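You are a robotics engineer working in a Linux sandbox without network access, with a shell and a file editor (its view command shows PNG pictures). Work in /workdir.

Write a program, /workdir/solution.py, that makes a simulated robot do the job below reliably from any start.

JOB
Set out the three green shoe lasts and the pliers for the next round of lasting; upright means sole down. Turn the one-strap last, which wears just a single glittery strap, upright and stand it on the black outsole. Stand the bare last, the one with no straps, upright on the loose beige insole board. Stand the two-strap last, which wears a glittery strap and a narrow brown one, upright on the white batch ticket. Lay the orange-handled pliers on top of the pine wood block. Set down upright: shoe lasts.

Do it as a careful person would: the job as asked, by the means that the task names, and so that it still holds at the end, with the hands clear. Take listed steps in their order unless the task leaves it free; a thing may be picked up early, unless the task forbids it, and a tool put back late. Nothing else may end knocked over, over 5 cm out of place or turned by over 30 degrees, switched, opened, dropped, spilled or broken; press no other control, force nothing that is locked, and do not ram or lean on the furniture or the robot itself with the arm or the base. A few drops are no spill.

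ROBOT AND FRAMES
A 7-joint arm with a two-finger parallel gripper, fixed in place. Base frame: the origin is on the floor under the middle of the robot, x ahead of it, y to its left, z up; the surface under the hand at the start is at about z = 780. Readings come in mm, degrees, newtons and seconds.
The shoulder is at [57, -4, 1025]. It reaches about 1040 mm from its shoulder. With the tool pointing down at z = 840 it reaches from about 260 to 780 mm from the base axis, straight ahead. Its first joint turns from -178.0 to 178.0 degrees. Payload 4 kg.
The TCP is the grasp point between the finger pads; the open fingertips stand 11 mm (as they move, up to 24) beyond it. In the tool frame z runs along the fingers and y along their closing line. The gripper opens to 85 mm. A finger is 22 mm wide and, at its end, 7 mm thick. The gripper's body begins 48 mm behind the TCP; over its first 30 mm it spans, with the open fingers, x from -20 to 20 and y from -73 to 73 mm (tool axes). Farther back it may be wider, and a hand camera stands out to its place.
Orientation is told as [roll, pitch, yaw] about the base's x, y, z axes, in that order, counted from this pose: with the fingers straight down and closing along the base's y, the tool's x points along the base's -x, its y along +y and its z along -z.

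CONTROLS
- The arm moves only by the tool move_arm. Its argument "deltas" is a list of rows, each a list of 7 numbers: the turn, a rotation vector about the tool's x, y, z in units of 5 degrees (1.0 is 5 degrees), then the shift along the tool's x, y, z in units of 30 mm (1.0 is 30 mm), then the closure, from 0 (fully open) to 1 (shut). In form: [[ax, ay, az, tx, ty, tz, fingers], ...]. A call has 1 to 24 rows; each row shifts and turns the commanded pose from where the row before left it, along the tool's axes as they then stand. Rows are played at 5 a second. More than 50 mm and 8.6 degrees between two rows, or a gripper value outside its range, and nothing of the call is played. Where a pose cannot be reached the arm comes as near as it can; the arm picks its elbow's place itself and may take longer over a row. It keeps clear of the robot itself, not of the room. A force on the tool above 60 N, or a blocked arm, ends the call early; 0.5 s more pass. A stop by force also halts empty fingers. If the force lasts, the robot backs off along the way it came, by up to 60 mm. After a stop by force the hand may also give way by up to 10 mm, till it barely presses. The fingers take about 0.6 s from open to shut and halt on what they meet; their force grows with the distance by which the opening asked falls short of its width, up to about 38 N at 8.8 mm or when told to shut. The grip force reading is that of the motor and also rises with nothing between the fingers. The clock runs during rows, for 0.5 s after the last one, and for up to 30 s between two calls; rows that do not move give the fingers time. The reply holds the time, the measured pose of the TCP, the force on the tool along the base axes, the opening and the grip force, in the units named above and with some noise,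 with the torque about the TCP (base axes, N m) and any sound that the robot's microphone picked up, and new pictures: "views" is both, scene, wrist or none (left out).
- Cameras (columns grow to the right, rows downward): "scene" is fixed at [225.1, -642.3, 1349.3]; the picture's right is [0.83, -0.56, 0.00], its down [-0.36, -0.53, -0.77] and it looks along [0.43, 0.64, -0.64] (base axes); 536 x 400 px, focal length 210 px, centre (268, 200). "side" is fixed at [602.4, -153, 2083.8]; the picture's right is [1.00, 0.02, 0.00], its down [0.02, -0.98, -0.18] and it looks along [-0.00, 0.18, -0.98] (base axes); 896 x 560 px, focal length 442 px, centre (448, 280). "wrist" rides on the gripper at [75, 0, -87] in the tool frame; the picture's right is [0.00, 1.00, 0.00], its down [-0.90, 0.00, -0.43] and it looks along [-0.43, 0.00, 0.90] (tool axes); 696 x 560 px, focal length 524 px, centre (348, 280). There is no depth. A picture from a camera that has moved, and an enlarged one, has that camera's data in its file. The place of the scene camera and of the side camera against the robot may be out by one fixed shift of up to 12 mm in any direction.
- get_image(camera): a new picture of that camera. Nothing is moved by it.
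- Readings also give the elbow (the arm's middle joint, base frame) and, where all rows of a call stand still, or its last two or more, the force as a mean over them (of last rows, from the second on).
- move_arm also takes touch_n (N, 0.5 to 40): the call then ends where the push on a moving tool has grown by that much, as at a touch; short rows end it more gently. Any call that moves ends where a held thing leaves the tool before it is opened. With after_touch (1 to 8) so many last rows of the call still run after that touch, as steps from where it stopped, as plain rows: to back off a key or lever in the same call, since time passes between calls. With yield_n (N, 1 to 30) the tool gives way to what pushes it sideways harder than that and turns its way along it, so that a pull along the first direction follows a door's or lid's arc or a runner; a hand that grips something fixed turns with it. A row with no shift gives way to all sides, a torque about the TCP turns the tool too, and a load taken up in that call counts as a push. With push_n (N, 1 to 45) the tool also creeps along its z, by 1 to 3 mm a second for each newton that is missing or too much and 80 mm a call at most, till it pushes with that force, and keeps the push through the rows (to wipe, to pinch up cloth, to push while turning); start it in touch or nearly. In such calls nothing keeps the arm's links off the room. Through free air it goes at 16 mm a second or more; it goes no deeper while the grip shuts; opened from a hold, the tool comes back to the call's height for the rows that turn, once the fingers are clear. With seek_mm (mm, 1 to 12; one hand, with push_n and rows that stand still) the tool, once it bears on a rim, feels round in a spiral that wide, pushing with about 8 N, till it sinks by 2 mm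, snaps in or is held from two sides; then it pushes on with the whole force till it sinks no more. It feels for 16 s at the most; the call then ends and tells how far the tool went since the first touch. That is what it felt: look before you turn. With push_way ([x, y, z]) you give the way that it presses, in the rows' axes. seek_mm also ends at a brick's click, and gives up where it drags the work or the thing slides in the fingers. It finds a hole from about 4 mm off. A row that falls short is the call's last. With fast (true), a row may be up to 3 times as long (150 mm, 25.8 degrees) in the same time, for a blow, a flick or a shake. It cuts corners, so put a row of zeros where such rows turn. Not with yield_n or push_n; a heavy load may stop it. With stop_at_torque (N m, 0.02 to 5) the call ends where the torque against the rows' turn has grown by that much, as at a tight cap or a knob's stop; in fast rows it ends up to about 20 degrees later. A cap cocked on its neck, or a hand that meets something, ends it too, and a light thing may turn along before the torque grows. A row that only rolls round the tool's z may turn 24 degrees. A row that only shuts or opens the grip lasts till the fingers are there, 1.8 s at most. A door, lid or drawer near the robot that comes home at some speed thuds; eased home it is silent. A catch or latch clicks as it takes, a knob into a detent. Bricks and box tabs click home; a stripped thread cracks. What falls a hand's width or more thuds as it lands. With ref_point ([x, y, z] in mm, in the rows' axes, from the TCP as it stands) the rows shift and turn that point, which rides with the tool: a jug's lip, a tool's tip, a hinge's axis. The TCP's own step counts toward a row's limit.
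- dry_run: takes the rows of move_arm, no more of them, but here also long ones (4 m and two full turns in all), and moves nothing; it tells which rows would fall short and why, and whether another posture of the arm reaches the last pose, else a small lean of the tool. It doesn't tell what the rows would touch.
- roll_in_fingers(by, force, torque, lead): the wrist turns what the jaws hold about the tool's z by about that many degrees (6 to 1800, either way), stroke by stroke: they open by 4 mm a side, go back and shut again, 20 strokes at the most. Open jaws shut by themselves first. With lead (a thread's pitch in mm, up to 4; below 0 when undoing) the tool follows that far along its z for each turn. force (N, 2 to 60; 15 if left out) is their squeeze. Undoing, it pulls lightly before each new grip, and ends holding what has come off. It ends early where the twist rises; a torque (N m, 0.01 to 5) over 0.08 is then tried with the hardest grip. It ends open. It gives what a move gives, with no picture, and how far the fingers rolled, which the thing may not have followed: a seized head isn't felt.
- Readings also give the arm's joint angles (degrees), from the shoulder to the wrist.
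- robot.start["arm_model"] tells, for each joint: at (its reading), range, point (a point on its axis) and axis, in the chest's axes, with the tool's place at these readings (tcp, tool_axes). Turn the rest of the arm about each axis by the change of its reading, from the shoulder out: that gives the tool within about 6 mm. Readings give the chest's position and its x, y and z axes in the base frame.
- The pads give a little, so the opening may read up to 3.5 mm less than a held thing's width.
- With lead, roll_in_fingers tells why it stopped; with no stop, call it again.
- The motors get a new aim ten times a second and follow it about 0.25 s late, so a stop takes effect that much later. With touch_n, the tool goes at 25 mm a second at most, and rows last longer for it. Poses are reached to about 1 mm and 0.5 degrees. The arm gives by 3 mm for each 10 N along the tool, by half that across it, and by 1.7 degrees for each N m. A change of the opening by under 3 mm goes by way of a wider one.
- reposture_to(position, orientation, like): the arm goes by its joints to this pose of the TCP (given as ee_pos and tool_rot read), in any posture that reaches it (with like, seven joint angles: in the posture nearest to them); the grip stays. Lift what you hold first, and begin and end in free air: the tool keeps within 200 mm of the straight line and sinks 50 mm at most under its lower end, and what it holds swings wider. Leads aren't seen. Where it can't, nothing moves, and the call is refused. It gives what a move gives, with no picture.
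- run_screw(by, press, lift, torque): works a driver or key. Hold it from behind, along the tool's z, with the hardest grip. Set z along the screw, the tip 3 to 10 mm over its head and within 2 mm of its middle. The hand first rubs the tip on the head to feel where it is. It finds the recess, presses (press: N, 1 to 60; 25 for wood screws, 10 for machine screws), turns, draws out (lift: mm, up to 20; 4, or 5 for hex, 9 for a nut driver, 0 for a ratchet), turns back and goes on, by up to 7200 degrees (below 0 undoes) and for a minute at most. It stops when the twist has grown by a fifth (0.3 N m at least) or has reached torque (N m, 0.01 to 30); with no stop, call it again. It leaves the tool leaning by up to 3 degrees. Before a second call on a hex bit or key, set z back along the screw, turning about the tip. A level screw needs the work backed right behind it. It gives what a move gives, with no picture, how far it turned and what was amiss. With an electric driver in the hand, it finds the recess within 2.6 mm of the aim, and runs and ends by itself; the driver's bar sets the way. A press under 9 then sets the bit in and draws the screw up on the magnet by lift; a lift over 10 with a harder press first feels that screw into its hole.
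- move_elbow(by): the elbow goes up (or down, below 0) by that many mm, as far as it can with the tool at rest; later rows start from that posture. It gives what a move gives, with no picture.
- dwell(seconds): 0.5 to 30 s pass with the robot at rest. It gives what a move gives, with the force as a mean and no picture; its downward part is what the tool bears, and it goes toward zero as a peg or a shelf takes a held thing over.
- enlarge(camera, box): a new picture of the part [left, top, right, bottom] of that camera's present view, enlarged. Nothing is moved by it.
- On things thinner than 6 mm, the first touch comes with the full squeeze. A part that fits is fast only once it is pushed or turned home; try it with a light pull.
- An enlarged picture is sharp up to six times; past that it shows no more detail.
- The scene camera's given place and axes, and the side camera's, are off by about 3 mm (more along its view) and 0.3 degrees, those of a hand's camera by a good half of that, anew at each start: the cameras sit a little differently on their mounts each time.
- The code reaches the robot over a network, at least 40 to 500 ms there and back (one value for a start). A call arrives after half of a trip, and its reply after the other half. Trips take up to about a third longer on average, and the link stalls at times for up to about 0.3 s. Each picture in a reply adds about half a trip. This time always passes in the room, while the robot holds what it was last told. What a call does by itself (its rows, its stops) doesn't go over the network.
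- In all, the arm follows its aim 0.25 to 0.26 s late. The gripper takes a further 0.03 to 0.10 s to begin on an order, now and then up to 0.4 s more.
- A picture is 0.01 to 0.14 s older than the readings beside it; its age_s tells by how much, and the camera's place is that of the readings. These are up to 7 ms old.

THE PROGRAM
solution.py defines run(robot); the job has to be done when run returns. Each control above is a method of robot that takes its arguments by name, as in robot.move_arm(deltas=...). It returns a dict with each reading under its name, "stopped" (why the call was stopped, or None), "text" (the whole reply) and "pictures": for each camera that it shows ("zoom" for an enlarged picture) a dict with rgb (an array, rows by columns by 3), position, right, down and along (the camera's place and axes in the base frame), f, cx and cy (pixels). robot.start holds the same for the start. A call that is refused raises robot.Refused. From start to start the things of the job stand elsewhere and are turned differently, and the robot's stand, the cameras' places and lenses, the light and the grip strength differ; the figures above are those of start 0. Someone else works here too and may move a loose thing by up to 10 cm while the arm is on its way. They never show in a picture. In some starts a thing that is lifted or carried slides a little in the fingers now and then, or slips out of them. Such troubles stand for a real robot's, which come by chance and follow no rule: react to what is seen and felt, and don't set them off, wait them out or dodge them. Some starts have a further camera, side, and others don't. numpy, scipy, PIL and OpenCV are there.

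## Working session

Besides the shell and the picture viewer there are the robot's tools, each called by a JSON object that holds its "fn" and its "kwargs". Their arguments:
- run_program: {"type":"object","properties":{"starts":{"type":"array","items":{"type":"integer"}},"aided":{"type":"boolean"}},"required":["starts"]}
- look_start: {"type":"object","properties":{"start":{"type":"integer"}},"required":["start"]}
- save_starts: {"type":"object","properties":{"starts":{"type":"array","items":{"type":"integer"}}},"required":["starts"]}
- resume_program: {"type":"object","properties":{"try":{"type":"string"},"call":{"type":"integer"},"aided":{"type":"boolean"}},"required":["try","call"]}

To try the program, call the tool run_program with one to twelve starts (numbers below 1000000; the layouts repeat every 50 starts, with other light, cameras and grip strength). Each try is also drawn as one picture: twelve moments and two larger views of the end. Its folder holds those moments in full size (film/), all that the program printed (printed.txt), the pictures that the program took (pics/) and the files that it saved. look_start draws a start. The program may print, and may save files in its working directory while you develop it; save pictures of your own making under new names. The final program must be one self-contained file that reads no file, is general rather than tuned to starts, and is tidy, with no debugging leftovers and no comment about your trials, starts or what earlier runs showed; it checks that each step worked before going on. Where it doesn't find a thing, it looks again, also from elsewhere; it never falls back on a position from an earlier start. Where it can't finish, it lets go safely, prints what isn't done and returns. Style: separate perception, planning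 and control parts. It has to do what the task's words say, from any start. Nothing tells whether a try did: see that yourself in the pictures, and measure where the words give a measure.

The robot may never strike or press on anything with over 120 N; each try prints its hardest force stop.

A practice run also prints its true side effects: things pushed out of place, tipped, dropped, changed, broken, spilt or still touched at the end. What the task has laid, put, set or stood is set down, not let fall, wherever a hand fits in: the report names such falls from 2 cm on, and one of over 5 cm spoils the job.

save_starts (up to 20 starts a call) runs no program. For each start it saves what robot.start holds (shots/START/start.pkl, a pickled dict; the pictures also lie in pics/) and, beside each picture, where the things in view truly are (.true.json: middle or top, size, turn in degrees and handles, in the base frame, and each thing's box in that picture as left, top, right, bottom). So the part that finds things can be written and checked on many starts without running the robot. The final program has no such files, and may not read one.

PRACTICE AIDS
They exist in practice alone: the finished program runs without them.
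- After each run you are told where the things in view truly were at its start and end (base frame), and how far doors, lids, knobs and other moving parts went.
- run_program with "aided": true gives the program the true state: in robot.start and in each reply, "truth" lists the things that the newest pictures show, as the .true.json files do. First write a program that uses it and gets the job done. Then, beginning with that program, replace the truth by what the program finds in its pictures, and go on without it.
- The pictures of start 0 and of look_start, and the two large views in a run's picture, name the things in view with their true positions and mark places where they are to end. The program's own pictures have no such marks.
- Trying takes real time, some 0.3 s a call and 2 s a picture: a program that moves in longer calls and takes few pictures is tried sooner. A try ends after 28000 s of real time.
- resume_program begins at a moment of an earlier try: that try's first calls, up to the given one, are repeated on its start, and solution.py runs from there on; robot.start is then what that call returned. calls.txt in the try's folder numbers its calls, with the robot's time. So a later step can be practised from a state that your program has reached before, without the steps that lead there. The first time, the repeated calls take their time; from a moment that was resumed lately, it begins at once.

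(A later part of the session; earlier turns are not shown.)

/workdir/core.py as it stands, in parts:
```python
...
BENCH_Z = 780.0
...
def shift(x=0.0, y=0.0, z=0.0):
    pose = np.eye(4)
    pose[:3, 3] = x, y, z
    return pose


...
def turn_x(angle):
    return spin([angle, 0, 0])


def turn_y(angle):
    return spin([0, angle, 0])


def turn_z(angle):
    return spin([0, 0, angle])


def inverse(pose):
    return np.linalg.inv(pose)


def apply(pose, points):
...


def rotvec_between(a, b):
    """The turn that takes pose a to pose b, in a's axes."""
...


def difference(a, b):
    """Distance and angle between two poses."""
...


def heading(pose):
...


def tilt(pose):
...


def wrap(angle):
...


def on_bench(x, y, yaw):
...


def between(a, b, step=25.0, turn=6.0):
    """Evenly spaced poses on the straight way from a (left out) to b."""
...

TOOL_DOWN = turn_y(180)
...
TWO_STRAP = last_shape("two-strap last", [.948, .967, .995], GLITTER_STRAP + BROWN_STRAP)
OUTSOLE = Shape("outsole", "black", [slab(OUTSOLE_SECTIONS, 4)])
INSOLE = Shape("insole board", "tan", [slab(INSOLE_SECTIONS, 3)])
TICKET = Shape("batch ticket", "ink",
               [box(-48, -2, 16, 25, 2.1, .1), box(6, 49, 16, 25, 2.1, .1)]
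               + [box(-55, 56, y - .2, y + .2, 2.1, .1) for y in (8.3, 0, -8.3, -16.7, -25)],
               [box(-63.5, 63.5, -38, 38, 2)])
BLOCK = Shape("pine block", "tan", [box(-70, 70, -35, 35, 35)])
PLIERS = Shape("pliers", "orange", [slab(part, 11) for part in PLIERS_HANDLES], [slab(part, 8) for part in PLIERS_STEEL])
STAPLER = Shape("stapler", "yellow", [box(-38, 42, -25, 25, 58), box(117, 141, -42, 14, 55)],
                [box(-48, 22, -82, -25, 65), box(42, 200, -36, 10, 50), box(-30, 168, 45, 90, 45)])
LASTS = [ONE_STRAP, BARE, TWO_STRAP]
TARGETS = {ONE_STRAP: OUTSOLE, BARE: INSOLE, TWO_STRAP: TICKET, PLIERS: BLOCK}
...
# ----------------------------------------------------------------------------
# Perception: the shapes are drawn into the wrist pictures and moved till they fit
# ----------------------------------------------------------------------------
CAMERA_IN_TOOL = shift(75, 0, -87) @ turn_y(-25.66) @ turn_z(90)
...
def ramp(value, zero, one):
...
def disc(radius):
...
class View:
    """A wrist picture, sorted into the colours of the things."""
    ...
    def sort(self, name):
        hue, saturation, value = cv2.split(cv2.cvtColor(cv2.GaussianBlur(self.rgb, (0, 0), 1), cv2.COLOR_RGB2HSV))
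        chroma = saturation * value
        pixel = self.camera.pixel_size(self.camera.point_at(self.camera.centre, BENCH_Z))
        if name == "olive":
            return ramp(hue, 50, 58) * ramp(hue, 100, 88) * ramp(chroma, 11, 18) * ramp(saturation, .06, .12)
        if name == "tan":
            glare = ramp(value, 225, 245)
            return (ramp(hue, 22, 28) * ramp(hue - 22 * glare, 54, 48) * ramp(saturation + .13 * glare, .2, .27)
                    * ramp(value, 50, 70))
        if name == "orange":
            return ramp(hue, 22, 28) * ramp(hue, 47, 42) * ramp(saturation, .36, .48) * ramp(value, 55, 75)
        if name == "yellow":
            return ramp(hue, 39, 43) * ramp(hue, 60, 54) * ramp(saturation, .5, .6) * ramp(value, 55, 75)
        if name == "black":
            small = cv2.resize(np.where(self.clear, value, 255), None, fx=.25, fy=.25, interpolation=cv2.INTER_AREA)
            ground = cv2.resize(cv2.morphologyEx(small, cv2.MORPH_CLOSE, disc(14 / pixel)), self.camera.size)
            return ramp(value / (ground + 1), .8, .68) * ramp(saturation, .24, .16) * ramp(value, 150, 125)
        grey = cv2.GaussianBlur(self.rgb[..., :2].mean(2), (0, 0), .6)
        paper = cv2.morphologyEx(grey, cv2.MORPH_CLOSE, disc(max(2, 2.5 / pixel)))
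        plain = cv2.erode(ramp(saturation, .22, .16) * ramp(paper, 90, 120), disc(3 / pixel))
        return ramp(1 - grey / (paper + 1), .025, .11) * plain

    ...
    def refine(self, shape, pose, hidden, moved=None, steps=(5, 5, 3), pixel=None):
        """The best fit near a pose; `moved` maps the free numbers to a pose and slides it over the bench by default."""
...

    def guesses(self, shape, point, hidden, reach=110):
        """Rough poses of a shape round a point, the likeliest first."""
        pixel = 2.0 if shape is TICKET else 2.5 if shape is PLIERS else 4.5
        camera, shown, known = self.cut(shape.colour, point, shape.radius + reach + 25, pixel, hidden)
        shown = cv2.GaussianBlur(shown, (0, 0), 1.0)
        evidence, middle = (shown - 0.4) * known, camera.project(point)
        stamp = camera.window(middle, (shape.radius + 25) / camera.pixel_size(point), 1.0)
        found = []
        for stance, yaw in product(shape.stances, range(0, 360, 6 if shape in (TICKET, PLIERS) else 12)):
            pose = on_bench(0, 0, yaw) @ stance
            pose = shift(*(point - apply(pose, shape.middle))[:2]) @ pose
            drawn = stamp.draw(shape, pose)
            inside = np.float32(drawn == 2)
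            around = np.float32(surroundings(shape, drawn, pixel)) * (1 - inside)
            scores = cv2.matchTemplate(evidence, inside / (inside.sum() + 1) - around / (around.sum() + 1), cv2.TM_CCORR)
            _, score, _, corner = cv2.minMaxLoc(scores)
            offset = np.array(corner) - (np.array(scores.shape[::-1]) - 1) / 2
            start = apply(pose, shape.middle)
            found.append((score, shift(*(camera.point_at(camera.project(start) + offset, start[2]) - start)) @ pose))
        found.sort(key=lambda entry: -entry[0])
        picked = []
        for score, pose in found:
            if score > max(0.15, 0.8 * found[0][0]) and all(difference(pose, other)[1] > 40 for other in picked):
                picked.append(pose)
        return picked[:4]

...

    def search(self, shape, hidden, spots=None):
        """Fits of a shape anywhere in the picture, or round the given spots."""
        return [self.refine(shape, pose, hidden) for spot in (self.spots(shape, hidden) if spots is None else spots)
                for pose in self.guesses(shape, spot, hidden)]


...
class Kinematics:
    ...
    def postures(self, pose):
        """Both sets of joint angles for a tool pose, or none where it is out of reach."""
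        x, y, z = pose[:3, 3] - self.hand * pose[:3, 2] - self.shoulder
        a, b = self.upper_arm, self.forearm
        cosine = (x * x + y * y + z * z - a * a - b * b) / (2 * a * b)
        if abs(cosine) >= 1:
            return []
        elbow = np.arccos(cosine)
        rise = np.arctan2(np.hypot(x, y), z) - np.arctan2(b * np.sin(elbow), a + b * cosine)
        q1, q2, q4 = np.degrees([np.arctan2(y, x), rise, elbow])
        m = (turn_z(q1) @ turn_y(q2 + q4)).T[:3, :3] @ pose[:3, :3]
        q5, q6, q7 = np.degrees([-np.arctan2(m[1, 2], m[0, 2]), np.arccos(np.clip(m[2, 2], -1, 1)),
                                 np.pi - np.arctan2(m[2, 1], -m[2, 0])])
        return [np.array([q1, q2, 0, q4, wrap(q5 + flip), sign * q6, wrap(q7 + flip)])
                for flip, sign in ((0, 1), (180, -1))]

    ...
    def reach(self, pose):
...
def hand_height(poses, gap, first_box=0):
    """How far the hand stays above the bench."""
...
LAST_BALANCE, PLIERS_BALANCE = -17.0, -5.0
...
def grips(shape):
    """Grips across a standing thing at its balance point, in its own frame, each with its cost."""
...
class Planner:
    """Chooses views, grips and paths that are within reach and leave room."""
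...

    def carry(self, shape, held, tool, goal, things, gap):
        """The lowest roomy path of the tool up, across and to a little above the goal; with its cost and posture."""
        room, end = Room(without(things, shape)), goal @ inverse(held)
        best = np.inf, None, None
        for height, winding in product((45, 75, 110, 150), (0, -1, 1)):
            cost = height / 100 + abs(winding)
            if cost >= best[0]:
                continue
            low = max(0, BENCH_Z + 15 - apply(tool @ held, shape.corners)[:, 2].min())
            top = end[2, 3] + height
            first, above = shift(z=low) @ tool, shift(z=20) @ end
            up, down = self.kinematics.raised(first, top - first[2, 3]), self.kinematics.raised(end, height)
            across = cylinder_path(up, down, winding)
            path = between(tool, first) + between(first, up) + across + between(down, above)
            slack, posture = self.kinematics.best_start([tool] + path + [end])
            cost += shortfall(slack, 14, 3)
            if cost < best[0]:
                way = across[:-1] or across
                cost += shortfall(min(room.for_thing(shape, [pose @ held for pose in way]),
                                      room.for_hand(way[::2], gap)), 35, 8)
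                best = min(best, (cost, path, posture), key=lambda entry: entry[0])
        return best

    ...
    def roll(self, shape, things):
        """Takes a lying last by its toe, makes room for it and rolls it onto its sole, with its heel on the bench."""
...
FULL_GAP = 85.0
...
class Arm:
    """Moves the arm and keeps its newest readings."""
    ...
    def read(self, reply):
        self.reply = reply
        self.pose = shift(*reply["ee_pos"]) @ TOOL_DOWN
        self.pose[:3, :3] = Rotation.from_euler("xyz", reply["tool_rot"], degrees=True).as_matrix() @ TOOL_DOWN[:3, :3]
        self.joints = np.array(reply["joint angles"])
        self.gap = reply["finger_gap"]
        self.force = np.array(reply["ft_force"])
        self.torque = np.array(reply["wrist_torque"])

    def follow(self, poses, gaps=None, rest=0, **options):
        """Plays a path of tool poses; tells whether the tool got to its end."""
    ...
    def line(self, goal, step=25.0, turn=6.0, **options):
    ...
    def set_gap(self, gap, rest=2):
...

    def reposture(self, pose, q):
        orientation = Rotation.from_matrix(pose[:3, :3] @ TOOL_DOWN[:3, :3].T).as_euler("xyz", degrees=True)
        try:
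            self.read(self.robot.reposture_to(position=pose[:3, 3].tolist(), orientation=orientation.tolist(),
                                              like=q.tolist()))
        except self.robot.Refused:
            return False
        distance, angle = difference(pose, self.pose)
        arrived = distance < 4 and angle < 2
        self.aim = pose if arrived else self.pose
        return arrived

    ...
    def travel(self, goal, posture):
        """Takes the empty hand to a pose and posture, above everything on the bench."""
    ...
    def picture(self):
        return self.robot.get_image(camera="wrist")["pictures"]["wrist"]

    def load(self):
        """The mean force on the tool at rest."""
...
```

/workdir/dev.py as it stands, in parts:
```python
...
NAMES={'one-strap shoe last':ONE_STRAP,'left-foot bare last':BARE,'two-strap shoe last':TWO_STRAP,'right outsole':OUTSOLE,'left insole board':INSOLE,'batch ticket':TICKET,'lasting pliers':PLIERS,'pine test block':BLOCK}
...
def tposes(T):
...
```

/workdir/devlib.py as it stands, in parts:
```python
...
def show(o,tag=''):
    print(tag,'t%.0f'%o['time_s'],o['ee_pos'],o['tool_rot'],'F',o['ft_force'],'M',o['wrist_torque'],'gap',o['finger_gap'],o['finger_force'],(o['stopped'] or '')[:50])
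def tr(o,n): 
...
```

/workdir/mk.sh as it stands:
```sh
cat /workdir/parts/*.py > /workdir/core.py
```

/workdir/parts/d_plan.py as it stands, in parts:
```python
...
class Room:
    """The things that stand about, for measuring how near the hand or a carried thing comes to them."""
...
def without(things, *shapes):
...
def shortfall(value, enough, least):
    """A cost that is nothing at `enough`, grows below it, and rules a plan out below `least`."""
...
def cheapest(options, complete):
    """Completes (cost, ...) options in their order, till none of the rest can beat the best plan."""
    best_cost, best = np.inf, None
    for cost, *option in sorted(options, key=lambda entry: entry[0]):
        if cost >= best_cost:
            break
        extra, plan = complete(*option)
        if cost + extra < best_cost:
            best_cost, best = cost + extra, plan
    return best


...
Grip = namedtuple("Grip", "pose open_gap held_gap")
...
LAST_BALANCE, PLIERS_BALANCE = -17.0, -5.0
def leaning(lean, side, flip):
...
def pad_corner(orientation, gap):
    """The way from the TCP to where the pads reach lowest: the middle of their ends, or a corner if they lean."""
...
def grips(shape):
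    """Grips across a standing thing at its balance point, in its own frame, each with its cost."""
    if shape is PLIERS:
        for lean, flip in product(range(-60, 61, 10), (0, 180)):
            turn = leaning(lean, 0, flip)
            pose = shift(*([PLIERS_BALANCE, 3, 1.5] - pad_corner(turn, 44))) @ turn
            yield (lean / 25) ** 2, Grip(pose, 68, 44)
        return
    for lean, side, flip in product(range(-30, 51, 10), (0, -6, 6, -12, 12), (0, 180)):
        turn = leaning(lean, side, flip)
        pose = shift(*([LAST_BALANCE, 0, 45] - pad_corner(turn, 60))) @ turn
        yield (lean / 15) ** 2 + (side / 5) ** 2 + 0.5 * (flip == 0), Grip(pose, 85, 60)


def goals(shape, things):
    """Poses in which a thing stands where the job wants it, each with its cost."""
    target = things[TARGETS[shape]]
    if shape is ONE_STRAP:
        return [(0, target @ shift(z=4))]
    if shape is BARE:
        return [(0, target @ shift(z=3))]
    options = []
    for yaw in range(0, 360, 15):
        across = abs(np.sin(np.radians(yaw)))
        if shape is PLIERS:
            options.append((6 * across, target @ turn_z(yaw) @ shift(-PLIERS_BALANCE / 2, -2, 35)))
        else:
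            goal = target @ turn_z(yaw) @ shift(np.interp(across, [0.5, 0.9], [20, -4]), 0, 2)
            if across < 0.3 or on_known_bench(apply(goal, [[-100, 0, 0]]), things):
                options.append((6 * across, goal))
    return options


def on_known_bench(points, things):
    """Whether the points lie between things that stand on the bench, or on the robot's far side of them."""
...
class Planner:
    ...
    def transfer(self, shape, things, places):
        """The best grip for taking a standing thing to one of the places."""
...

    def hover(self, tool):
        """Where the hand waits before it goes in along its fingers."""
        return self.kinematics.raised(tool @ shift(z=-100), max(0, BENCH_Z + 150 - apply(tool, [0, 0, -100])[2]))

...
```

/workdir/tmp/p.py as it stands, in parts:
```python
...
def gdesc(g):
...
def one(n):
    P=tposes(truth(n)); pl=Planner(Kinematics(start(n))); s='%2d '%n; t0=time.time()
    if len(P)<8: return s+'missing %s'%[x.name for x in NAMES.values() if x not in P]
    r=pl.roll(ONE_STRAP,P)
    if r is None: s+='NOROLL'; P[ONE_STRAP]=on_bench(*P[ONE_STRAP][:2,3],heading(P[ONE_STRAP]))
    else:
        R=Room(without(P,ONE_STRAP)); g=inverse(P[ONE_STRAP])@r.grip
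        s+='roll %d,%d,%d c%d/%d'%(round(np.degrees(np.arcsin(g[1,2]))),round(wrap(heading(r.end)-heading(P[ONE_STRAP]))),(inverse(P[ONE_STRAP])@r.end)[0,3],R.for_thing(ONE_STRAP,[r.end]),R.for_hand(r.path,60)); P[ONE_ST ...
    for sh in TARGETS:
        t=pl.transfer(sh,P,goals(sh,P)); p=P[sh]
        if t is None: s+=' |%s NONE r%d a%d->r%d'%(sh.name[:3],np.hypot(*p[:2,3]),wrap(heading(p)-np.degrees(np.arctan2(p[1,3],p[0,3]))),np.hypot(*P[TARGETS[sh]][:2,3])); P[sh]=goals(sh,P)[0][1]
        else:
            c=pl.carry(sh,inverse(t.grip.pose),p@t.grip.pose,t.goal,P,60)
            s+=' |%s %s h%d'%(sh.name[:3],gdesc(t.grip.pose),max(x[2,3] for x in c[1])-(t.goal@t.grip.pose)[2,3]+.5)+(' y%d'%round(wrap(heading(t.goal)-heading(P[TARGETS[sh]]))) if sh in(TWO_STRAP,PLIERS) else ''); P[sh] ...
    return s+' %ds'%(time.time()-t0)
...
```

```bash
cd /workdir && tail -n 30 runs/013*/out.txt
```

```text
==> runs/013_start14/out.txt <==
bar 0 0 -17 38 | 1 1 1 F37 gap [63 63 63 63] M 0.04 tilt 0 c [ 1  1 -2]
bar -15 0 -20 45 | 1 1 0 F37 gap [58 58 58 58] M -0.02 tilt 0 c [ 1 -1 -1]
bar -30 0 -20 52 | 1 1 1 F38 gap [54 54 54 54] M -0.03 tilt 0 c [ 0  0 -1]
bar -45 0 -20 62 | 1 1 1 F38 gap [47 47 47 47] M 0.04 tilt 0 c [1 2 0]
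bar 0 0 -17 45 | 1 1 1 F37 gap [58 58 58 58] M 0.02 tilt 0 c [ 1  1 -2]
two 0 0 -17 38 | 1 1 1 F37 gap [63 63 63 63] M 0.02 tilt 0 c [0 0 1]
two 10 0 -17 36 | 1 1 1 F38 gap [64 64 64 64] M 0.07 tilt 0 c [-1  0  1]
two 20 0 -17 34 | 1 1 0 F38 gap [65 65 65 65] M 0.04 tilt 0 c [0 0 1]
two 30 0 -17 28 | 1 1 0 F38 gap [68 68 68 68] M -0.00 tilt 0 c [ 0 -1  1]
two 30 12 -17 26 | 1 1 0 F38 gap [67 67 67 67] M 0.04 tilt 0 c [ 0 -2  1]
two -15 0 -20 45 | 1 1 2 F38 gap [59 59 59 59] M -0.01 tilt 0 c [0 0 1]
two -30 0 -20 52 | 1 1 1 F37 gap [55 55 55 55] M 0.01 tilt 0 c [ 0 -1  1]
two -45 0 -20 62 | 1 1 0 F38 gap [48 48 48 48] M 0.03 tilt 0 c [1 1 1]
two 0 0 -17 45 | 1 1 1 F38 gap [60 60 60 60] M 0.03 tilt 0 c [0 0 0]

==> runs/013_start24/out.txt <==
bar 0 0 -17 38 | 1 1 1 F26 gap [63 63 25  0] M 0.21 tilt 0 c [-36 -27 -45]
bar 10 0 -17 36 | 1 1 2 F26 gap [64 64 64 64] M 0.05 tilt 0 c [-1 -2 -1]
bar 20 0 -17 34 | 1 1 3 F26 gap [65 65 65 65] M 0.02 tilt 0 c [ 0 -1 -2]
bar 30 0 -17 28 | 1 1 2 F26 gap [68 65 65 65] M 0.04 tilt 2 c [ 1  0 -7]
bar 45 0 -17 26 | 1 1 2 F26 gap [70 70 70 70] M -0.02 tilt 5 c [5 0 0]
bar 30 12 -17 26 | 1 1 1 F26 gap [69 69 69 69] M 0.03 tilt 0 c [ 0 -1  1]
bar -15 0 -20 45 | 1 1 1 F26 gap [58 58 58 58] M 0.00 tilt 0 c [ 0  0 -2]
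bar -30 0 -20 52 | 1 1 1 F26 gap [53 53 53 53] M 0.00 tilt 0 c [ 1  0 -1]
bar 0 0 -17 45 | 1 1 1 F26 gap [58 30 28 25] M 0.13 tilt 1 c [  6   4 -45]
two 0 0 -17 38 | 1 1 3 F26 gap [65 65 65 65] M -0.00 tilt 0 c [-1  1  1]
two 10 0 -17 36 | 1 1 1 F26 gap [64 64 64 64] M 0.07 tilt 0 c [ 2 -1  0]
two 20 0 -17 34 | 1 1 2 F26 gap [65 65 65 62] M 0.05 tilt 3 c [ 0  1 -5]
two 30 0 -17 28 | 1 1 1 F26 gap [68 68 68 68] M 0.01 tilt 0 c [-2 -1  1]
two 45 0 -17 26 | 1 1 2 F26 gap [72 72 72 72] M -0.08 tilt 3 c [-16   1   1]
two 30 12 -17 26 | 1 1 1 F26 gap [68 68 68 68] M 0.01 tilt 0 c [-1  1  1]
two -15 0 -20 45 | 1 1 1 F25 gap [58 58 58 58] M -0.02 tilt 0 c [ 0 -1  1]
two -30 0 -20 52 | 1 1 1 F26 gap [55 55 55 52] M 0.02 tilt 8 c [ 1  1 -6]
two -45 0 -20 62 | 1 1 1 F26 gap [48 48 48 48] M 0.06 tilt 0 c [2 1 1]
two 0 0 -17 45 | 1 1 1 F26 gap [59 59 59 59] M 0.02 tilt 0 c [-1 -1  0]

==> runs/013_start9/out.txt <==
bar 0 0 -17 38 | 1 1 1 F27 gap [64 64 63 63] M -0.04 tilt 1 c [ 0  3 -1]
bar 10 0 -17 36 | 1 1 1 F27 gap [65 65 65 65] M -0.01 tilt 0 c [-4 -1  0]
bar 20 0 -17 34 | 1 1 1 F27 gap [66 66 66 66] M 0.00 tilt 0 c [ 0  1 -1]
bar 30 0 -17 28 | 1 1 2 F27 gap [69 69 69 69] M 0.02 tilt 0 c [-2  1  0]
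bar 30 12 -17 26 | 1 1 1 F27 gap [70 70 70 66] M 0.04 tilt 8 c [ 2  1 -7]
bar -15 0 -20 45 | 1 1 1 F27 gap [58 58 58 58] M -0.01 tilt 0 c [-1  0 -2]
bar -30 0 -20 52 | 1 1 1 F27 gap [53 53 53 53] M -0.00 tilt 0 c [-1  4 -3]
bar -45 0 -20 62 | 1 1 2 F27 gap [47 47 47 47] M 0.05 tilt 0 c [-1 -1  0]
bar 0 0 -17 45 | 1 1 2 F28 gap [58 58 58 58] M -0.03 tilt 0 c [-1  3 -2]
two 0 0 -17 38 | 1 1 0 F27 gap [65 64 64 64] M 0.02 tilt 0 c [1 2 2]
two 10 0 -17 36 | 1 1 1 F27 gap [65 65 65 65] M 0.04 tilt 0 c [-1 -1  1]
two -15 0 -20 45 | 1 1 2 F26 gap [59 59 59 55] M -0.02 tilt 7 c [ 1  1 -7]
two -30 0 -20 52 | 1 1 1 F26 gap [54 54 54 54] M 0.08 tilt 0 c [ 0  0 -1]
two -45 0 -20 62 | 1 1 1 F27 gap [48 48 48 48] M 0.08 tilt 0 c [1 0 0]
two 0 0 -17 45 | 1 1 1 F27 gap [60 60 60 60] M 0.04 tilt 0 c [-1  1  0]
```

```bash
cd /workdir && python - <<'E'
p='/workdir/parts/d_plan.py'; s=open(p).read()
a=s.index("    for lean, side, flip in product(range(-30"); b=s.index("def goals")
s=s[:a]+'''    # The flanks taper upward, so the pads go as low as the palm allows: lowest when it leans over the instep.
    for lean, side, flip in product((-45, -35, -25, -15, 0, 12, 20, 30, 40, 48), (0, -7, 7, -14, 14, -20, 20), (0, 180)):
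        low = np.interp(lean, [-45, -30, -15, 0, 20, 30, 48], [62, 52, 45, 38, 33, 29, 33])
        gap = np.interp(low, [28, 62], [69, 47])
        turn = leaning(lean, side, flip)
        pose = shift(*([LAST_BALANCE - 3 * (lean < 0), 0, low] - pad_corner(turn, gap))) @ turn
        cost = np.interp(lean, [-45, -15, 0, 12, 20, 30, 48], [7, 3, 4, 0.7, 0, 0.2, 4])
        yield cost + (side / 7) ** 2 * (1 + (lean <= 0)) + 0.5 * (flip == 0), Grip(pose, 85, gap)


'''+s[b:]
s=s.replace("    def hover(self, tool):",'''    def stopover(self, shape, things):
        """A transfer to a free place from which the thing can be gripped anew and taken to its goal."""
        start, room, places = things[shape], Room(without(things, shape)), []
        for radius, azimuth, yaw in product((540, 620, 700, 760), range(-90, 111, 6), range(0, 360, 30)):
            pose = turn_z(azimuth) @ on_bench(radius, 0, yaw)
            way = min(difference(pose, other)[0] for other in (start, things[TARGETS[shape]]))
            if way < 420 and on_known_bench(apply(pose, [[-90, 0, 0], [45, 0, 0]]), things):
                gap = room.tree.query(apply(pose, shape.corners))[0].min()
                if gap > 25:
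                    places.append((way / 150 + difference(pose, start)[1] / 120 + shortfall(gap, 60, 15), pose))
        for cost, pose in sorted(places, key=lambda place: place[0])[:60]:
            plan = self.transfer(shape, things, [(0, pose)])
            if plan and self.transfer(shape, {**things, shape: pose}, goals(shape, things)):
                return plan
        return None

    def hover(self, tool):''')
s=s.replace('''    for cost, *option in sorted(options, key=lambda entry: entry[0]):
        if cost >= best_cost:''','''    for cost, *option in sorted(options, key=lambda entry: entry[0]):
        if cost >= best_cost - 0.5:''')
open(p,'w').write(s)
p='/workdir/tmp/p.py'; s=open(p).read()
s=s.replace("        if t is None: s+=","""        if t is None:
            t=pl.stopover(sh,P)
            if t: s+=' |%s VIA %s'%(sh.name[:3],gdesc(t.grip.pose)); P[sh]=t.goal; p=P[sh]; t=pl.transfer(sh,P,goals(sh,P))
        if t is None: s+=""")
open(p,'w').write(s)
E
OMP_NUM_THREADS=1 ./py tmp/p.py 'range(30)' | cut -d'|' -f2- | sed 's/ s0//g; s/ h45//g; s/ y0//g'
```

```text
one l20 H |bar l-25 T |two l-15 T |pli l-40 H 2s
one l20 T |bar l-15 s-7 H |two l-15 T y-180 |pli l0 H 3s
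one l20 H |bar l12 T |two l12 T |pli l40 H y150 2s
one l20 H |bar l-25 T h75 |two l12 T |pli l0 H 3s
one l20 T h110 |bar l-25 T h75 |two l-15 T y165 |pli l-30 H y-60 3s
one l20 T h75 |bar l20 H h75 |two l-15 T |pli l-10 T y-15 11s
one l20 T |bar l20 T h75 |two l20 T y15 |pli l-40 H y15 2s
one l20 H |bar l-45 s14 T h75 |two l-15 T |pli l30 H h75 5s
one l20 T |bar l-15 s7 T h75 |two l-15 T |pli VIA l0 T |pli l-50 T 4s
one l20 T h110 |bar l20 T |two l12 T |pli l30 H y-150 3s
one l20 T h75 |bar l-25 T |two l12 T |pli l-40 H y135 4s
one l20 H |bar l20 T |two l20 T y180 |pli l40 H y-180 2s
one l20 T h110 |bar l20 s-7 H |two l-15 T |pli l0 T y-180 2s
one l20 H |bar l12 s20 H |two l-15 T |pli l30 H y-180 2s
one l20 H |bar l12 s7 H |two l20 T |pli l-10 T y-15 10s
one l48 s7 H h75 |bar l-15 T |two l-15 T |pli l30 H 2s
one l20 T h150 |bar VIA l12 T |bar l-45 T |two l-15 T h110 |pli l-30 T 10s
one l20 T |bar l-15 T h75 |two l-15 T y-30 |pli l-40 H y30 1s
one l20 T h150 |bar l-45 s-7 T h75 |two l-15 T h110 y-180 |pli l-30 T y120 5s
one l20 T |bar l20 s7 T h75 |two l-15 T |pli l-30 T y-180 1s
one l20 T h150 |bar VIA l-45 T |bar l20 s-14 H |two l-15 T y-180 |pli l-30 H 5s
one l20 H |bar l-25 s7 T |two l12 T y-180 |pli l-30 H h75 y-45 4s
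one l20 T |bar l12 s7 T h75 |two l-35 s7 T y180 |pli l-20 T h75 2s
one l20 H |bar l-25 s-7 H |two l-15 T |pli l30 T 3s
one l20 T h110 |bar l20 H |two l20 T y-15 |pli l40 H h75 y-180 3s
one l20 T |bar l20 s14 T |two l20 T y-180 |pli l-10 T 2s
one l20 T h150 |bar l30 H |two l-15 T y-180 |pli l-40 H y-180 2s
one l20 T h150 |bar l20 T |two l12 T |pli l10 H 4s
one l20 T |bar l-15 s20 H |two l20 T |pli l-30 H 1s
one l20 T h75 |bar l-15 T |two l12 T h110 |pli l0 T h75 y45 3s
```

```bash
cd /workdir && python - <<'E'
p='/workdir/parts/c_perception.py'; s=open(p).read()
s=s.replace('''            return ramp(hue, 22, 28) * ramp(hue, 47, 42) * ramp(saturation, .36, .48) * ramp(value, 55, 75)
''','''            narrow = cv2.morphologyEx(saturation, cv2.MORPH_TOPHAT, disc(10 / pixel))
            return (ramp(hue, 22, 28) * ramp(hue, 47, 42) * ramp(saturation, .3, .44) * ramp(narrow, .05, .11)
                    * ramp(value, 55, 75))
''')
s=s.replace("def guesses(self, shape, point, hidden, reach=110):","def guesses(self, shape, point, hidden, level, reach=110):")
s=s.replace("pose = on_bench(0, 0, yaw) @ stance","pose = shift(z=level) @ on_bench(0, 0, yaw) @ stance")
s=s.replace("def search(self, shape, hidden, spots=None):","def search(self, shape, hidden, spots=None, level=0):").replace("self.guesses(shape, spot, hidden)]","self.guesses(shape, spot, hidden, level)]")
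s+='''
    def in_hand(self, shape, tool, held):
        """Where a held thing now sits in the fingers: it may have swung about the pads or slid between them."""
        def moved(swing, x, z):
            return tool @ shift(x, 0, z + 12) @ turn_y(swing) @ shift(z=-12) @ held

        fits = [self.refine(shape, tool @ held, {}, lambda swing, x, z: moved(swing + first, x, z), (4, 4, 4), 0.7)
                for first in (0, -20, 20)]
        return max(fits, key=lambda fit: fit.agreement + 0.02 * (fit is fits[0]))


def quality(fit):
    return fit.agreement * min(1, fit.seen + 0.2)


def is_upright(pose):
    return tilt(pose) < 20


def top_of(shape, pose):
    return apply(pose, shape.corners)[:, 2].max()


def middle_of(shape, pose):
    return apply(pose, shape.middle)


def is_on_target(shape, things):
    """Whether a thing stands or lies squarely on the thing that the job names for it."""
    target = TARGETS[shape]
    pose = inverse(things[target]) @ things[shape]
    if shape is PLIERS:
        return (np.abs(apply(pose, [PLIERS_BALANCE, 3, 0])[:2]) < [40, 20]).all() and pose[2, 3] > 20
    if shape is TWO_STRAP:
        return is_upright(pose) and (np.abs(pose[:2, 3]) < [36, 22]).all()
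    return is_upright(pose) and (np.abs(pose[:2, 3]) < [16, 11]).all() and abs(heading(pose)) < 8
'''
open(p,'w').write(s)

p='/workdir/parts/d_plan.py'; s=open(p).read()
s=s.replace("    def carry(",'''    def viewpoint(self, azimuth, radius, height, slant, sideways=0):
        """The tool pose and posture that put the camera at a place, looking down and outward; None if out of reach."""
        pose = (turn_z(azimuth) @ shift(radius, 0, height) @ turn_y(-slant) @ turn_x(sideways) @ TOOL_DOWN @ turn_z(-90)
                @ inverse(CAMERA_IN_TOOL))
        posture = self.kinematics.posture(pose)
        return None if posture is None or posture[3] < 25 else (pose, posture)

    def close_viewpoint(self, point, distance, sideways):
        """The steepest view of a point that is within reach, from straight on or so many degrees to the side."""
        azimuth, radius = np.degrees(np.arctan2(point[1], point[0])), np.hypot(*point[:2])
        for slant in range(0, 50, 5):
            place = apply(shift(radius, 0, point[2]) @ turn_y(-slant) @ turn_x(sideways), [0, 0, distance])
            found = self.viewpoint(azimuth + np.degrees(np.arctan2(place[1], place[0])), np.hypot(*place[:2]), place[2],
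                                   slant - 5, sideways)
            if found:
                return found
        return None

    def carry(''',1)
open(p,'w').write(s)
E
cat > parts/f_lookout.py <<'E'


class Unfinished(Exception):
    """A step of the job cannot be done."""


# Camera places for looking the bench over: radius, height, outward slant and azimuths.
SURVEYS = [(560, 1380, 13, range(-65, 96, 32)), (480, 1250, 0, range(-70, 106, 35)), (660, 1280, 22, range(-75, 101, 25))]
# Close looks at one thing: distance and sideways slant.
CLOSE_LOOKS = [(390, 0), (400, 20), (400, -20), (520, 0)]
# Agreement between shape and picture that is fair, and one that leaves no doubt.
FAIR = {"olive": .7, "tan": .8, "black": .62, "ink": .45, "orange": .5, "yellow": .45}
SURE = {"olive": .83, "tan": .9, "black": .88, "ink": .55, "orange": .68, "yellow": .45}


class Lookout:
    """Takes the camera round and keeps the poses of the things up to date."""

    def __init__(self, arm, planner):
        self.arm, self.planner = arm, planner
        self.things, self.gains = {}, None

    def view(self):
        view = View(self.arm.picture(), self.arm.gap, self.gains)
        self.gains = view.gains
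        return view

    def view_from(self, viewpoint):
        if viewpoint:
            self.arm.travel(*viewpoint)
        return self.view()

    def close_view(self, point, look=CLOSE_LOOKS[0]):
        return self.view_from(self.planner.close_viewpoint(point, *look))

    def covering(self, shape):
        """The known things that may hide part of a shape."""
        top = top_of(shape, self.things.get(shape, on_bench(0, 0, 0)))
        return {other: pose for other, pose in without(self.things, shape).items()
                if other in LASTS or top_of(other, pose) > top + 5}

    def survey(self, wanted):
        """Looks the bench over, from other places again if need be, till the wanted things are found."""
        for radius, height, slant, azimuths in SURVEYS:
            if self.arm.joints[0] > 10:
                azimuths = azimuths[::-1]
            views = [self.view_from(self.planner.viewpoint(azimuth, radius, height, slant)) for azimuth in azimuths]
            for group in (LASTS, [STAPLER], [BLOCK], [INSOLE], [PLIERS], [OUTSOLE], [TICKET]):
                self.identify([shape for shape in group if shape in wanted and shape not in self.things], views)
            if all(shape in self.things or shape is STAPLER for shape in wanted):
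                return

    def identify(self, shapes, views):
        """Gives each of these like shapes its best fit; a doubtful one has to bear a closer look."""
        fits = [fit for shape in shapes for view in views for fit in view.search(shape, self.covering(shape))]
        looked = []
        for fit in sorted(fits, key=quality, reverse=True):
            shape, point = fit.shape, middle_of(fit.shape, fit.pose)
            taken = [middle_of(other, self.things[other]) for other in shapes if other in self.things]
            if shape in self.things or any(np.linalg.norm(point - place) < 50 for place in taken + looked):
                continue
            if quality(fit) < SURE[shape.colour]:
                if shape is STAPLER or len(looked) > 3 or quality(fit) < FAIR[shape.colour] / 3:
                    continue
                view = self.close_view(point)
                fit = max((found for other in shapes if other not in self.things
                           for found in view.search(other, self.covering(other), [point])), key=quality, default=None)
                if fit is None or quality(fit) < FAIR[shape.colour]:
                    looked.append(point)
                    continue
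            self.things[fit.shape] = fit.pose

    def best_fit(self, view, shape):
        """The best fit where the thing was last; unless that leaves no doubt, the best one round about."""
        pose, hidden = self.things[shape], self.covering(shape)
        fits = [view.refine(shape, pose, hidden)]
        if quality(fits[0]) < SURE[shape.colour] or difference(fits[0].pose, pose)[0] > 10:
            point = middle_of(shape, pose)
            spots = [point] + [spot for spot in view.spots(shape, hidden) if 60 < np.linalg.norm(spot - point) < 260]
            fits += view.search(shape, hidden, spots)
            if shape is PLIERS:
                raised = view.search(shape, without(hidden, BLOCK), spots, level=35)
                fits = [fit for fit in fits + raised if self.over_block(fit.pose) == (fit.pose[2, 3] > BENCH_Z + 20)] or fits
        return max(fits, key=lambda fit: quality(fit) + 0.02 * (fit is fits[0]))

    def over_block(self, pose):
        return BLOCK in self.things and (np.abs(apply(inverse(self.things[BLOCK]) @ pose, [0, 0, 0])[:2]) < [70, 35]).all()

    def update(self, view, shape, least_seen=0.6):
        """Takes a thing's pose from a picture, if it shows well enough there."""
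        fit = self.best_fit(view, shape)
        good = fit.agreement >= FAIR[shape.colour] and fit.seen >= least_seen
        if good:
            self.things[shape] = fit.pose
        return good

    def update_bystanders(self, view, subject):
        """Follows the other things in the picture, should they have moved."""
        for shape, pose in without(self.things, subject, STAPLER).items():
            if view.refine(shape, pose, self.covering(shape)).seen > 0.85:
                fit = self.best_fit(view, shape)
                if quality(fit) >= SURE[shape.colour]:
                    self.things[shape] = fit.pose

    def locate(self, shape):
        """Measures a thing from close by; looks from other sides, and then all over, if it doesn't show."""
        for _ in range(2):
            if shape not in self.things:
                self.survey([shape])
            for look in CLOSE_LOOKS if shape in self.things else []:
                view = self.close_view(middle_of(shape, self.things[shape]), look)
                if self.update(view, shape):
                    self.update_bystanders(view, shape)
                    return view
            self.things.pop(shape, None)
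        raise Unfinished(f"the {shape.name} cannot be found")
E
cat > parts/g_job.py <<'E'


# ----------------------------------------------------------------------------
# The job
# ----------------------------------------------------------------------------

ATTEMPTS = 10


class Job:
    """Sets the things out one after the other, and looks after each move whether it has worked."""

    def __init__(self, robot):
        self.arm = Arm(robot)
        self.planner = Planner(self.arm.kinematics)
        self.lookout = Lookout(self.arm, self.planner)
        self.things = self.lookout.things

    def run(self):
        self.lookout.survey([*TARGETS, *TARGETS.values(), STAPLER])
        undone = {}
        for _ in range(3):
            moves, undone = 0, {}
            for shape in TARGETS:
                try:
                    moves += self.set_out(shape)
                except (Unfinished, self.arm.robot.Refused) as reason:
                    undone[shape] = reason
                    self.let_go()
            if not moves:
                break
        self.arm.line(self.arm.kinematics.raised(self.arm.aim, 30), rest=2)
        for shape, reason in undone.items():
            print(f"Not done: the {shape.name} on the {TARGETS[shape].name}, as {reason}.")
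        if not undone:
            print("Done: the three lasts and the pliers are set out.")

    def set_out(self, shape):
        """Works on one thing till it is seen on its target; tells how many moves that took."""
        target = TARGETS[shape]
        for moves in range(ATTEMPTS):
            if target not in self.things:
                self.lookout.locate(target)
            view = self.lookout.locate(shape)
            if is_on_target(shape, self.things):
                self.lookout.update(view, target, least_seen=0.45)
                if is_on_target(shape, self.things):
                    return moves
            if is_upright(self.things[shape]):
                self.move(shape)
            else:
                self.stand_up(shape)
        raise Unfinished("it would not stay there")

    def approach(self, shape, hover, posture):
        """Goes to where a grip begins and looks again; tells whether the thing is still where the plan has it."""
        planned = self.things[shape]
        if not self.arm.travel(hover, posture) or not self.lookout.update(self.lookout.view(), shape, least_seen=0.2):
            return False
        distance, angle = difference(planned, self.things[shape])
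        return distance < 12 and angle < 8

    def reach_in(self, tool, gap, hover, way=70):
        """Goes in along the fingers, gently; backs out where they meet something."""
        arm = self.arm
        arm.closure = 1 - gap / FULL_GAP
        arm.line(tool @ shift(z=-way), rest=1)
        arm.line(tool, 8, touch_n=6, rest=1)
        if difference(arm.pose, tool)[0] < 5:
            return True
        self.back_out(hover)
        return False

    def back_out(self, hover):
        self.arm.line(self.arm.aim @ shift(z=-50), 15)
        self.arm.line(hover)
        self.arm.set_gap(FULL_GAP)

    def stand_up(self, shape):
        """Rolls a lying last onto its sole."""
        arm, lying = self.arm, self.things[shape]
        plan = self.planner.roll(shape, self.things)
        if plan is None:
            raise Unfinished("its toe cannot be reached to turn it")
        if not self.approach(shape, plan.hover, plan.posture) or not self.reach_in(plan.grip, 60, plan.hover):
            return
        arm.set_gap(0, rest=3)
        if not 20 < arm.gap < 46:
            arm.set_gap(60)
            return self.back_out(plan.hover)
        if arm.follow(between(arm.aim, plan.path[0], 4) + plan.path[1:], rest=2):
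            self.things[shape] = plan.end
        gap = arm.gap
        arm.follow([shift(z=-3 * k) @ arm.aim for k in (1, 2, 3, 4) for _ in range(3)],
                   [gap + 9 * k for k in (1, 2, 3, 4) for _ in range(3)], rest=2)
        offset = shift(*(arm.aim[:3, 3] - plan.path[-1][:3, 3])) @ shift(z=6)
        arm.follow([offset @ pose for pose in plan.away])
        arm.set_gap(FULL_GAP)

    def move(self, shape):
        """Takes a standing thing to its target, or to a stopover on the way there."""
        arm, target = self.arm, TARGETS[shape]
        if difference(self.things[shape], self.things[target])[0] > 90:
            self.lookout.locate(target)
        plan = (self.planner.transfer(shape, self.things, goals(shape, self.things))
                or self.planner.stopover(shape, self.things))
        if plan is None:
            raise Unfinished("no grip reaches both places")
        if not self.approach(shape, plan.hover, plan.posture):
            return
        tool, held = self.things[shape] @ plan.grip.pose, inverse(plan.grip.pose)
        _, path, _ = self.planner.carry(shape, held, tool, plan.goal, self.things, plan.grip.held_gap)
        if path is None or not self.reach_in(tool, plan.grip.open_gap, plan.hover):
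            return
        arm.set_gap(0, rest=3)
        if abs(arm.gap - plan.grip.held_gap) > 9:
            arm.set_gap(plan.grip.open_gap)
            return self.back_out(plan.hover)
        arm.line(path[0], 6)
        if arm.follow(path[1:], rest=2) and self.holding(plan.grip):
            fit = self.lookout.view().in_hand(shape, arm.pose, held)
            print('inhand', fit.agreement, fit.seen, rotvec_between(arm.pose @ held, fit.pose), (inverse(arm.pose @ held) @ fit.pose)[:3, 3])
        self.set_down(plan.grip.open_gap, 32)
        self.things[shape] = shift(z=plan.goal[2, 3] - (arm.pose @ held)[2, 3]) @ arm.pose @ held
        self.withdraw()

    def holding(self, grip):
        return self.arm.gap > 0.4 * grip.held_gap

    def set_down(self, gap, depth):
        """Lowers what the hand holds till it bears on something, and opens slowly."""
        arm = self.arm
        if arm.gap > 15:
            arm.line(shift(z=-depth) @ arm.aim, 2.5, touch_n=7)
        arm.follow([arm.aim] * 5, np.linspace(arm.gap + 4, gap, 5), rest=1)

    def withdraw(self):
        arm = self.arm
        arm.follow(between(arm.aim, arm.aim @ shift(z=-70), 15) + [self.planner.hover(arm.aim)])
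        arm.set_gap(FULL_GAP)

    def let_go(self):
        """Puts down whatever is in the hand and clears it."""
        if self.arm.closure > 0.9:
            self.set_down(FULL_GAP, max(0, hand_height([self.arm.pose], self.arm.gap) - 2))
            self.withdraw()


def run(robot):
    Job(robot).run()
E
cat > wrap.py <<'E'
# practice wrapper: logs what the job does, and compares with the truth when aided
import core, time, traceback
from dev import *
def ps(P): return '[%d %d %d] y%d t%d'%(*P[:3,3],round(heading(P)),round(tilt(P)))
class Proxy:
    def __init__(s,r): s.r=r; s.start=r.start; s.Refused=r.Refused; s.T={}; s.t=0; s.n=0; s.out=open('log.txt','w'); s.views=[]; s.note(r.start)
    def log(s,*a): print('%3d %3d'%(s.n,s.t),*a,file=s.out,flush=True)
    def note(s,o):
        s.t=o.get('time_s',s.t)
        for t in o.get('truth') or []:
            if t['name'] in NAMES:
                p=s.T.get(t['name'])
                if p and (np.linalg.norm(np.subtract(p['centre'],t['centre']))>3 or abs(wrap(p['yaw']-t['yaw']))>2): s.log('  TRUE',t['name'],p['centre'],p['yaw'],'->',t['centre'],t['yaw'],t['tilt'])
                s.T[t['name']]=t
    def __getattr__(s,k):
        def f(**kw):
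            try: o=getattr(s.r,k)(**kw)
            except s.Refused as e: s.log('  REFUSED',k,str(e)[:150]); raise
            s.n+=1; s.note(o)
            if o.get('stopped'): s.log('  stop:',o['stopped'][:70],o['ee_pos'],o['ft_force'],o['finger_gap'])
            elif 'out of reach' in o.get('text',''): s.log('  OUT OF REACH',o['ee_pos'],o['joint angles'])
            if k=='reposture_to': s.log('  reposture')
            if k=='get_image': s.views.append((s.n,o['pictures'],o.get('truth'),s.gap))
            s.gap=o.get('finger_gap',getattr(s,'gap',85))
            return o
        return f
def run(robot):
    R=Proxy(robot); R.gap=85; job=core.Job(R); core.print=lambda *a:(R.log('PRINT',*a),print(*a) if str(a[0])[:3] in('Not','Don') else 0)
    def err(sh):
        T=tposes(R.T)
        if sh not in T or sh not in job.things: return ''
        d=inverse(T[sh])@job.things[sh]; return 'err %s %.0f'%(apply(d,sh.middle)-sh.middle,np.linalg.norm(rotvec_between(np.eye(4),d)))
    def trace(obj,name,fmt):
        f=getattr(obj,name)
        def g(*a,**k):
            t0=time.process_time(); r=f(*a,**k); m=fmt(a,r); dt=time.process_time()-t0
            if m is not None: R.log(name,m,'(%ds)'%dt if dt>5 else '')
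            return r
        setattr(obj,name,g)
    from tmp.p import gdesc
    trace(job.lookout,'survey',lambda a,r:'; '.join(s.name[:3]+' '+err(s) for s in job.things))
    trace(job.lookout,'locate',lambda a,r:'%s %s %s'%(a[0].name,ps(job.things[a[0]]),err(a[0])))
    trace(job.lookout,'best_fit',lambda a,r:None if quality(r)>SURE[a[1].colour] and difference(r.pose,job.things[a[1]])[0]<8 else '%s %.2f seen %.2f %s d%d'%(a[1].name,r.agreement,r.seen,ps(r.pose),difference(r.pose,job.things[a[1]])[0]))
    trace(job,'approach',lambda a,r:'%s %s'%(r,err(a[0])))
    trace(job,'reach_in',lambda a,r:None if r else r)
    trace(job,'set_out',lambda a,r:'%s moves %d ======'%(a[0].name,r))
    trace(job,'move',lambda a,r:None); trace(job,'stand_up',lambda a,r:'')
    trace(job.arm,'travel',lambda a,r:None if r else 'FAILED %s %s'%(ps(a[0]),job.arm.joints))
    trace(job.arm,'set_gap',lambda a,r:'%.0f F%.0f'%(job.arm.gap,job.arm.reply['finger_force']) if a[0]==0 else None)
    f=job.approach
    def ap(sh,h,q): R.log('approach..',sh.name,gdesc(inverse(job.things[sh])@h)); return f(sh,h,q)
    job.approach=ap
    try: job.run()
    except Exception: R.log(traceback.format_exc()); raise
    finally: pickle.dump(R.views,open('pictures.pkl','wb'))
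E
cat > solution.py <<'E'
import sys; sys.path.insert(0,'/workdir')
from wrap import run
E
sh mk.sh; OMP_NUM_THREADS=1 ./py tmp/s2.py | grep pli
cat > tmp/h.py <<'E'
from dev import *
import time
for f in ['runs/013_start24/grips.pkl','runs/013_start9/grips.pkl']:
  for name,lean,side,x,z,P,tool,gap,t,pic,tool0 in pickle.load(open(f,'rb')):
    if t['tilt']<2 and gap>40 and lean not in (20,-30): continue
    sh=NAMES[name]; held=inverse(tool0)@P; v=View(pic,gap,np.ones(3)); t0=time.time(); fit=v.in_hand(sh,tool,held); E=tool@held
    print(sh.name[:3],lean,'gap',int(gap),'true',t['tilt'],apply(inverse(E),t['centre'])-sh.middle,'fit %.2f %.2f'%(fit.agreement,fit.seen),'%.0f'%rotvec_between(E,fit.pose)[1],apply(inverse(E)@fit.pose,sh.middle)-sh.middle)
E
./py tmp/h.py
```

```text
pliers          mean [-0.11  0.04  0.26  0.81] sd [1.17 1.2  0.84] max [1.96 2.18 2.1 ] min [0.68 1.   0.13]
bar 0 gap 0 true 0 [-12.2  -8.  -68.7] fit 0.88 0.77 -21 [-56.2   0.  -80.8]
bar 20 gap 65 true 0 [ 0.5  0.1 -0.6] fit 0.86 0.27 -6 [-4.4 -0.  -8. ]
bar 30 gap 65 true 2 [ 3.6  0.8 -6.4] fit 0.86 0.26 -2 [ -2.9   0.  -11.3]
bar 45 gap 69 true 5 [ 3.9 -0.8 -0. ] fit 0.63 0.22 2 [ 0.5 -0.  -4.7]
bar -30 gap 53 true 0 [ 0.7  0.2 -1.5] fit 0.91 0.59 -3 [ 1.9 -0.  -4.8]
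bar 0 gap 25 true 1 [ 11.4   2.3 -52.1] fit 0.88 0.33 -7 [ 38.5   0.  -38.4]
two 20 gap 61 true 3 [-0.6  1.  -6.8] fit 0.70 0.15 1 [ 1.5 -0.  -6.8]
two 45 gap 71 true 3 [-16.9   0.2   0. ] fit 0.02 0.20 47 [ -4.8  -0.  -37.2]
two -30 gap 51 true 8 [ 0.   0.5 -6.3] fit 0.64 0.59 -2 [  4.   0. -20.]
bar 20 gap 66 true 0 [ 0.3 -0.2  0.7] fit 0.94 0.27 -1 [-1.   0.   0.8]
bar 30 gap 66 true 8 [ 1.2  1.  -6.6] fit 0.88 0.26 -3 [-17.   -2.3 -10.6]
bar -30 gap 53 true 0 [-0.3  0.7 -1.6] fit 0.89 0.56 1 [10.  -0.   1.9]
two -15 gap 55 true 7 [ 0.3  0.7 -8. ] fit 0.90 0.38 3 [ 1.1  0.  -6.5]
two -30 gap 54 true 0 [-0.2 -0.2 -0.6] fit 0.89 0.41 -2 [0.8 0.  4.1]
```

{"fn": "run_program", "kwargs": {"starts": [14,24], "aided": true}}

```text
start 14: the program ran to its end; ended at 956 s after 372 calls; force stops 0; side effects: none; picture: runs/014_start14/film.png
truly, at the start (base frame, mm): one-strap shoe last middle [696.0, 424.0, 812.0], turned -116.0 degrees; right outsole middle [382.0, 195.0, 782.0], turned 118.0 degrees; left-foot bare last middle [-8.0, 703.0, 830.0], turned 142.0 degrees; left insole board middle [187.0, 423.0, 804.0], turned -89.0 degrees; two-strap shoe last middle [424.0, 544.0, 832.0], turned -17.0 degrees; batch ticket middle [549.0, 208.0, 781.0], turned -45.0 degrees; lasting pliers middle [556.0, -61.0, 787.0], turned -60.0 degrees; pine test block middle [759.0, 164.0, 797.0], turned 100.0 degrees; pliers handle middle [566.0, -51.0, 786.0], turned to 1.5 degrees (shut 0.0, open 32.0)
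truly, at the end (base frame, mm): one-strap shoe last middle [649.0, 305.0, 832.0], turned -49.0 degrees; right outsole middle [382.0, 195.0, 782.0], turned 118.0 degrees; left-foot bare last middle [184.0, 424.0, 834.0], turned -90.0 degrees; left insole board middle [187.0, 423.0, 804.0], turned -89.0 degrees; two-strap shoe last middle [424.0, 544.0, 832.0], turned -17.0 degrees; batch ticket middle [549.0, 208.0, 781.0], turned -45.0 degrees; lasting pliers middle [751.0, 153.0, 822.0], turned -108.0 degrees; pine test block middle [759.0, 164.0, 797.0], turned 100.0 degrees; pliers handle middle [765.0, 152.0, 821.0], turned to -0.0 degrees (shut 0.0, open 32.0); air stapler middle [823.0, -176.0, 801.0], turned 144.0 degrees
truly, parts that move: pliers handle turns from 0 (shut) to 32 (open) degrees: 1.5 at the start, -0 to 1.5 on the way, -0 at the end; power switch turns from 0 (shut) to 90 (open) degrees: 90 at the start, 90 to 90 on the way, 90 at the end; direction switch turns from 0 (shut) to 90 (open) degrees: 0 at the start, 0 to 0 on the way, 0 at the end; stapler trigger turns from 0 (shut) to 24 (open) degrees: -0 at the start, -0 to -0 on the way, -0 at the end; safety foot slides from 0 (shut) to 5 (open) mm: -0 at the start, -0 to -0 on the way, -0 at the end; magazine cover slides from 0 (shut) to 105 (open) mm: 0 at the start, 0 to 0 on the way, 0 at the end; stand pin turns from 0 (shut) to 360 (open) degrees: 0 at the start, 0 to 0 on the way, 0 at the end
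Not done: the two-strap last on the batch ticket, as it would not stay there.

start 24: the program ran to its end; ended at 790 s after 293 calls; force stops 0; side effects: none; picture: runs/014_start24/film.png
truly, at the start (base frame, mm): one-strap shoe last middle [731.0, 389.0, 812.0], turned -116.0 degrees; right outsole middle [409.0, 81.0, 782.0], turned -45.0 degrees; left-foot bare last middle [426.0, 523.0, 830.0], turned -37.0 degrees; left insole board middle [62.0, 565.0, 804.0], turned -159.0 degrees; two-strap shoe last middle [330.0, 312.0, 832.0], turned -49.0 degrees; batch ticket middle [548.0, 137.0, 781.0], turned 21.0 degrees; lasting pliers middle [705.0, -6.0, 787.0], turned 148.0 degrees; pine test block middle [863.0, 117.0, 797.0], turned -48.0 degrees
truly, at the end (base frame, mm): one-strap shoe last middle [658.0, 422.0, 832.0], turned -116.0 degrees; right outsole middle [409.0, 81.0, 782.0], turned -45.0 degrees; left-foot bare last middle [63.0, 565.0, 834.0], turned -159.0 degrees; left insole board middle [62.0, 565.0, 804.0], turned -159.0 degrees; two-strap shoe last middle [565.0, 138.0, 834.0], turned 6.0 degrees; batch ticket middle [549.0, 138.0, 781.0], turned 21.0 degrees; lasting pliers middle [853.0, 128.0, 822.0], turned 136.0 degrees; pine test block middle [863.0, 117.0, 797.0], turned -48.0 degrees; pliers handle middle [847.0, 116.0, 821.0], turned to 0.0 degrees (shut 0.0, open 32.0); air stapler middle [858.0, -211.0, 801.0], turned 144.0 degrees
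truly, parts that move: pliers handle turns from 0 (shut) to 32 (open) degrees: 1.5 at the start, -0 to 1.5 on the way, 0 at the end; stapler trigger turns from 0 (shut) to 24 (open) degrees: -0 at the start, -0 to -0 on the way, -0 at the end; safety foot slides from 0 (shut) to 5 (open) mm: -0 at the start, -0 to -0 on the way, -0 at the end; magazine cover slides from 0 (shut) to 105 (open) mm: 0 at the start, 0 to 0 on the way, 0 at the end; staple carton flap turns from 0 (shut) to 88 (open) degrees: 86 at the start, 86 to 86 on the way, 86 at the end
Not done: the one-strap last on the outsole, as it would not stay there.
```

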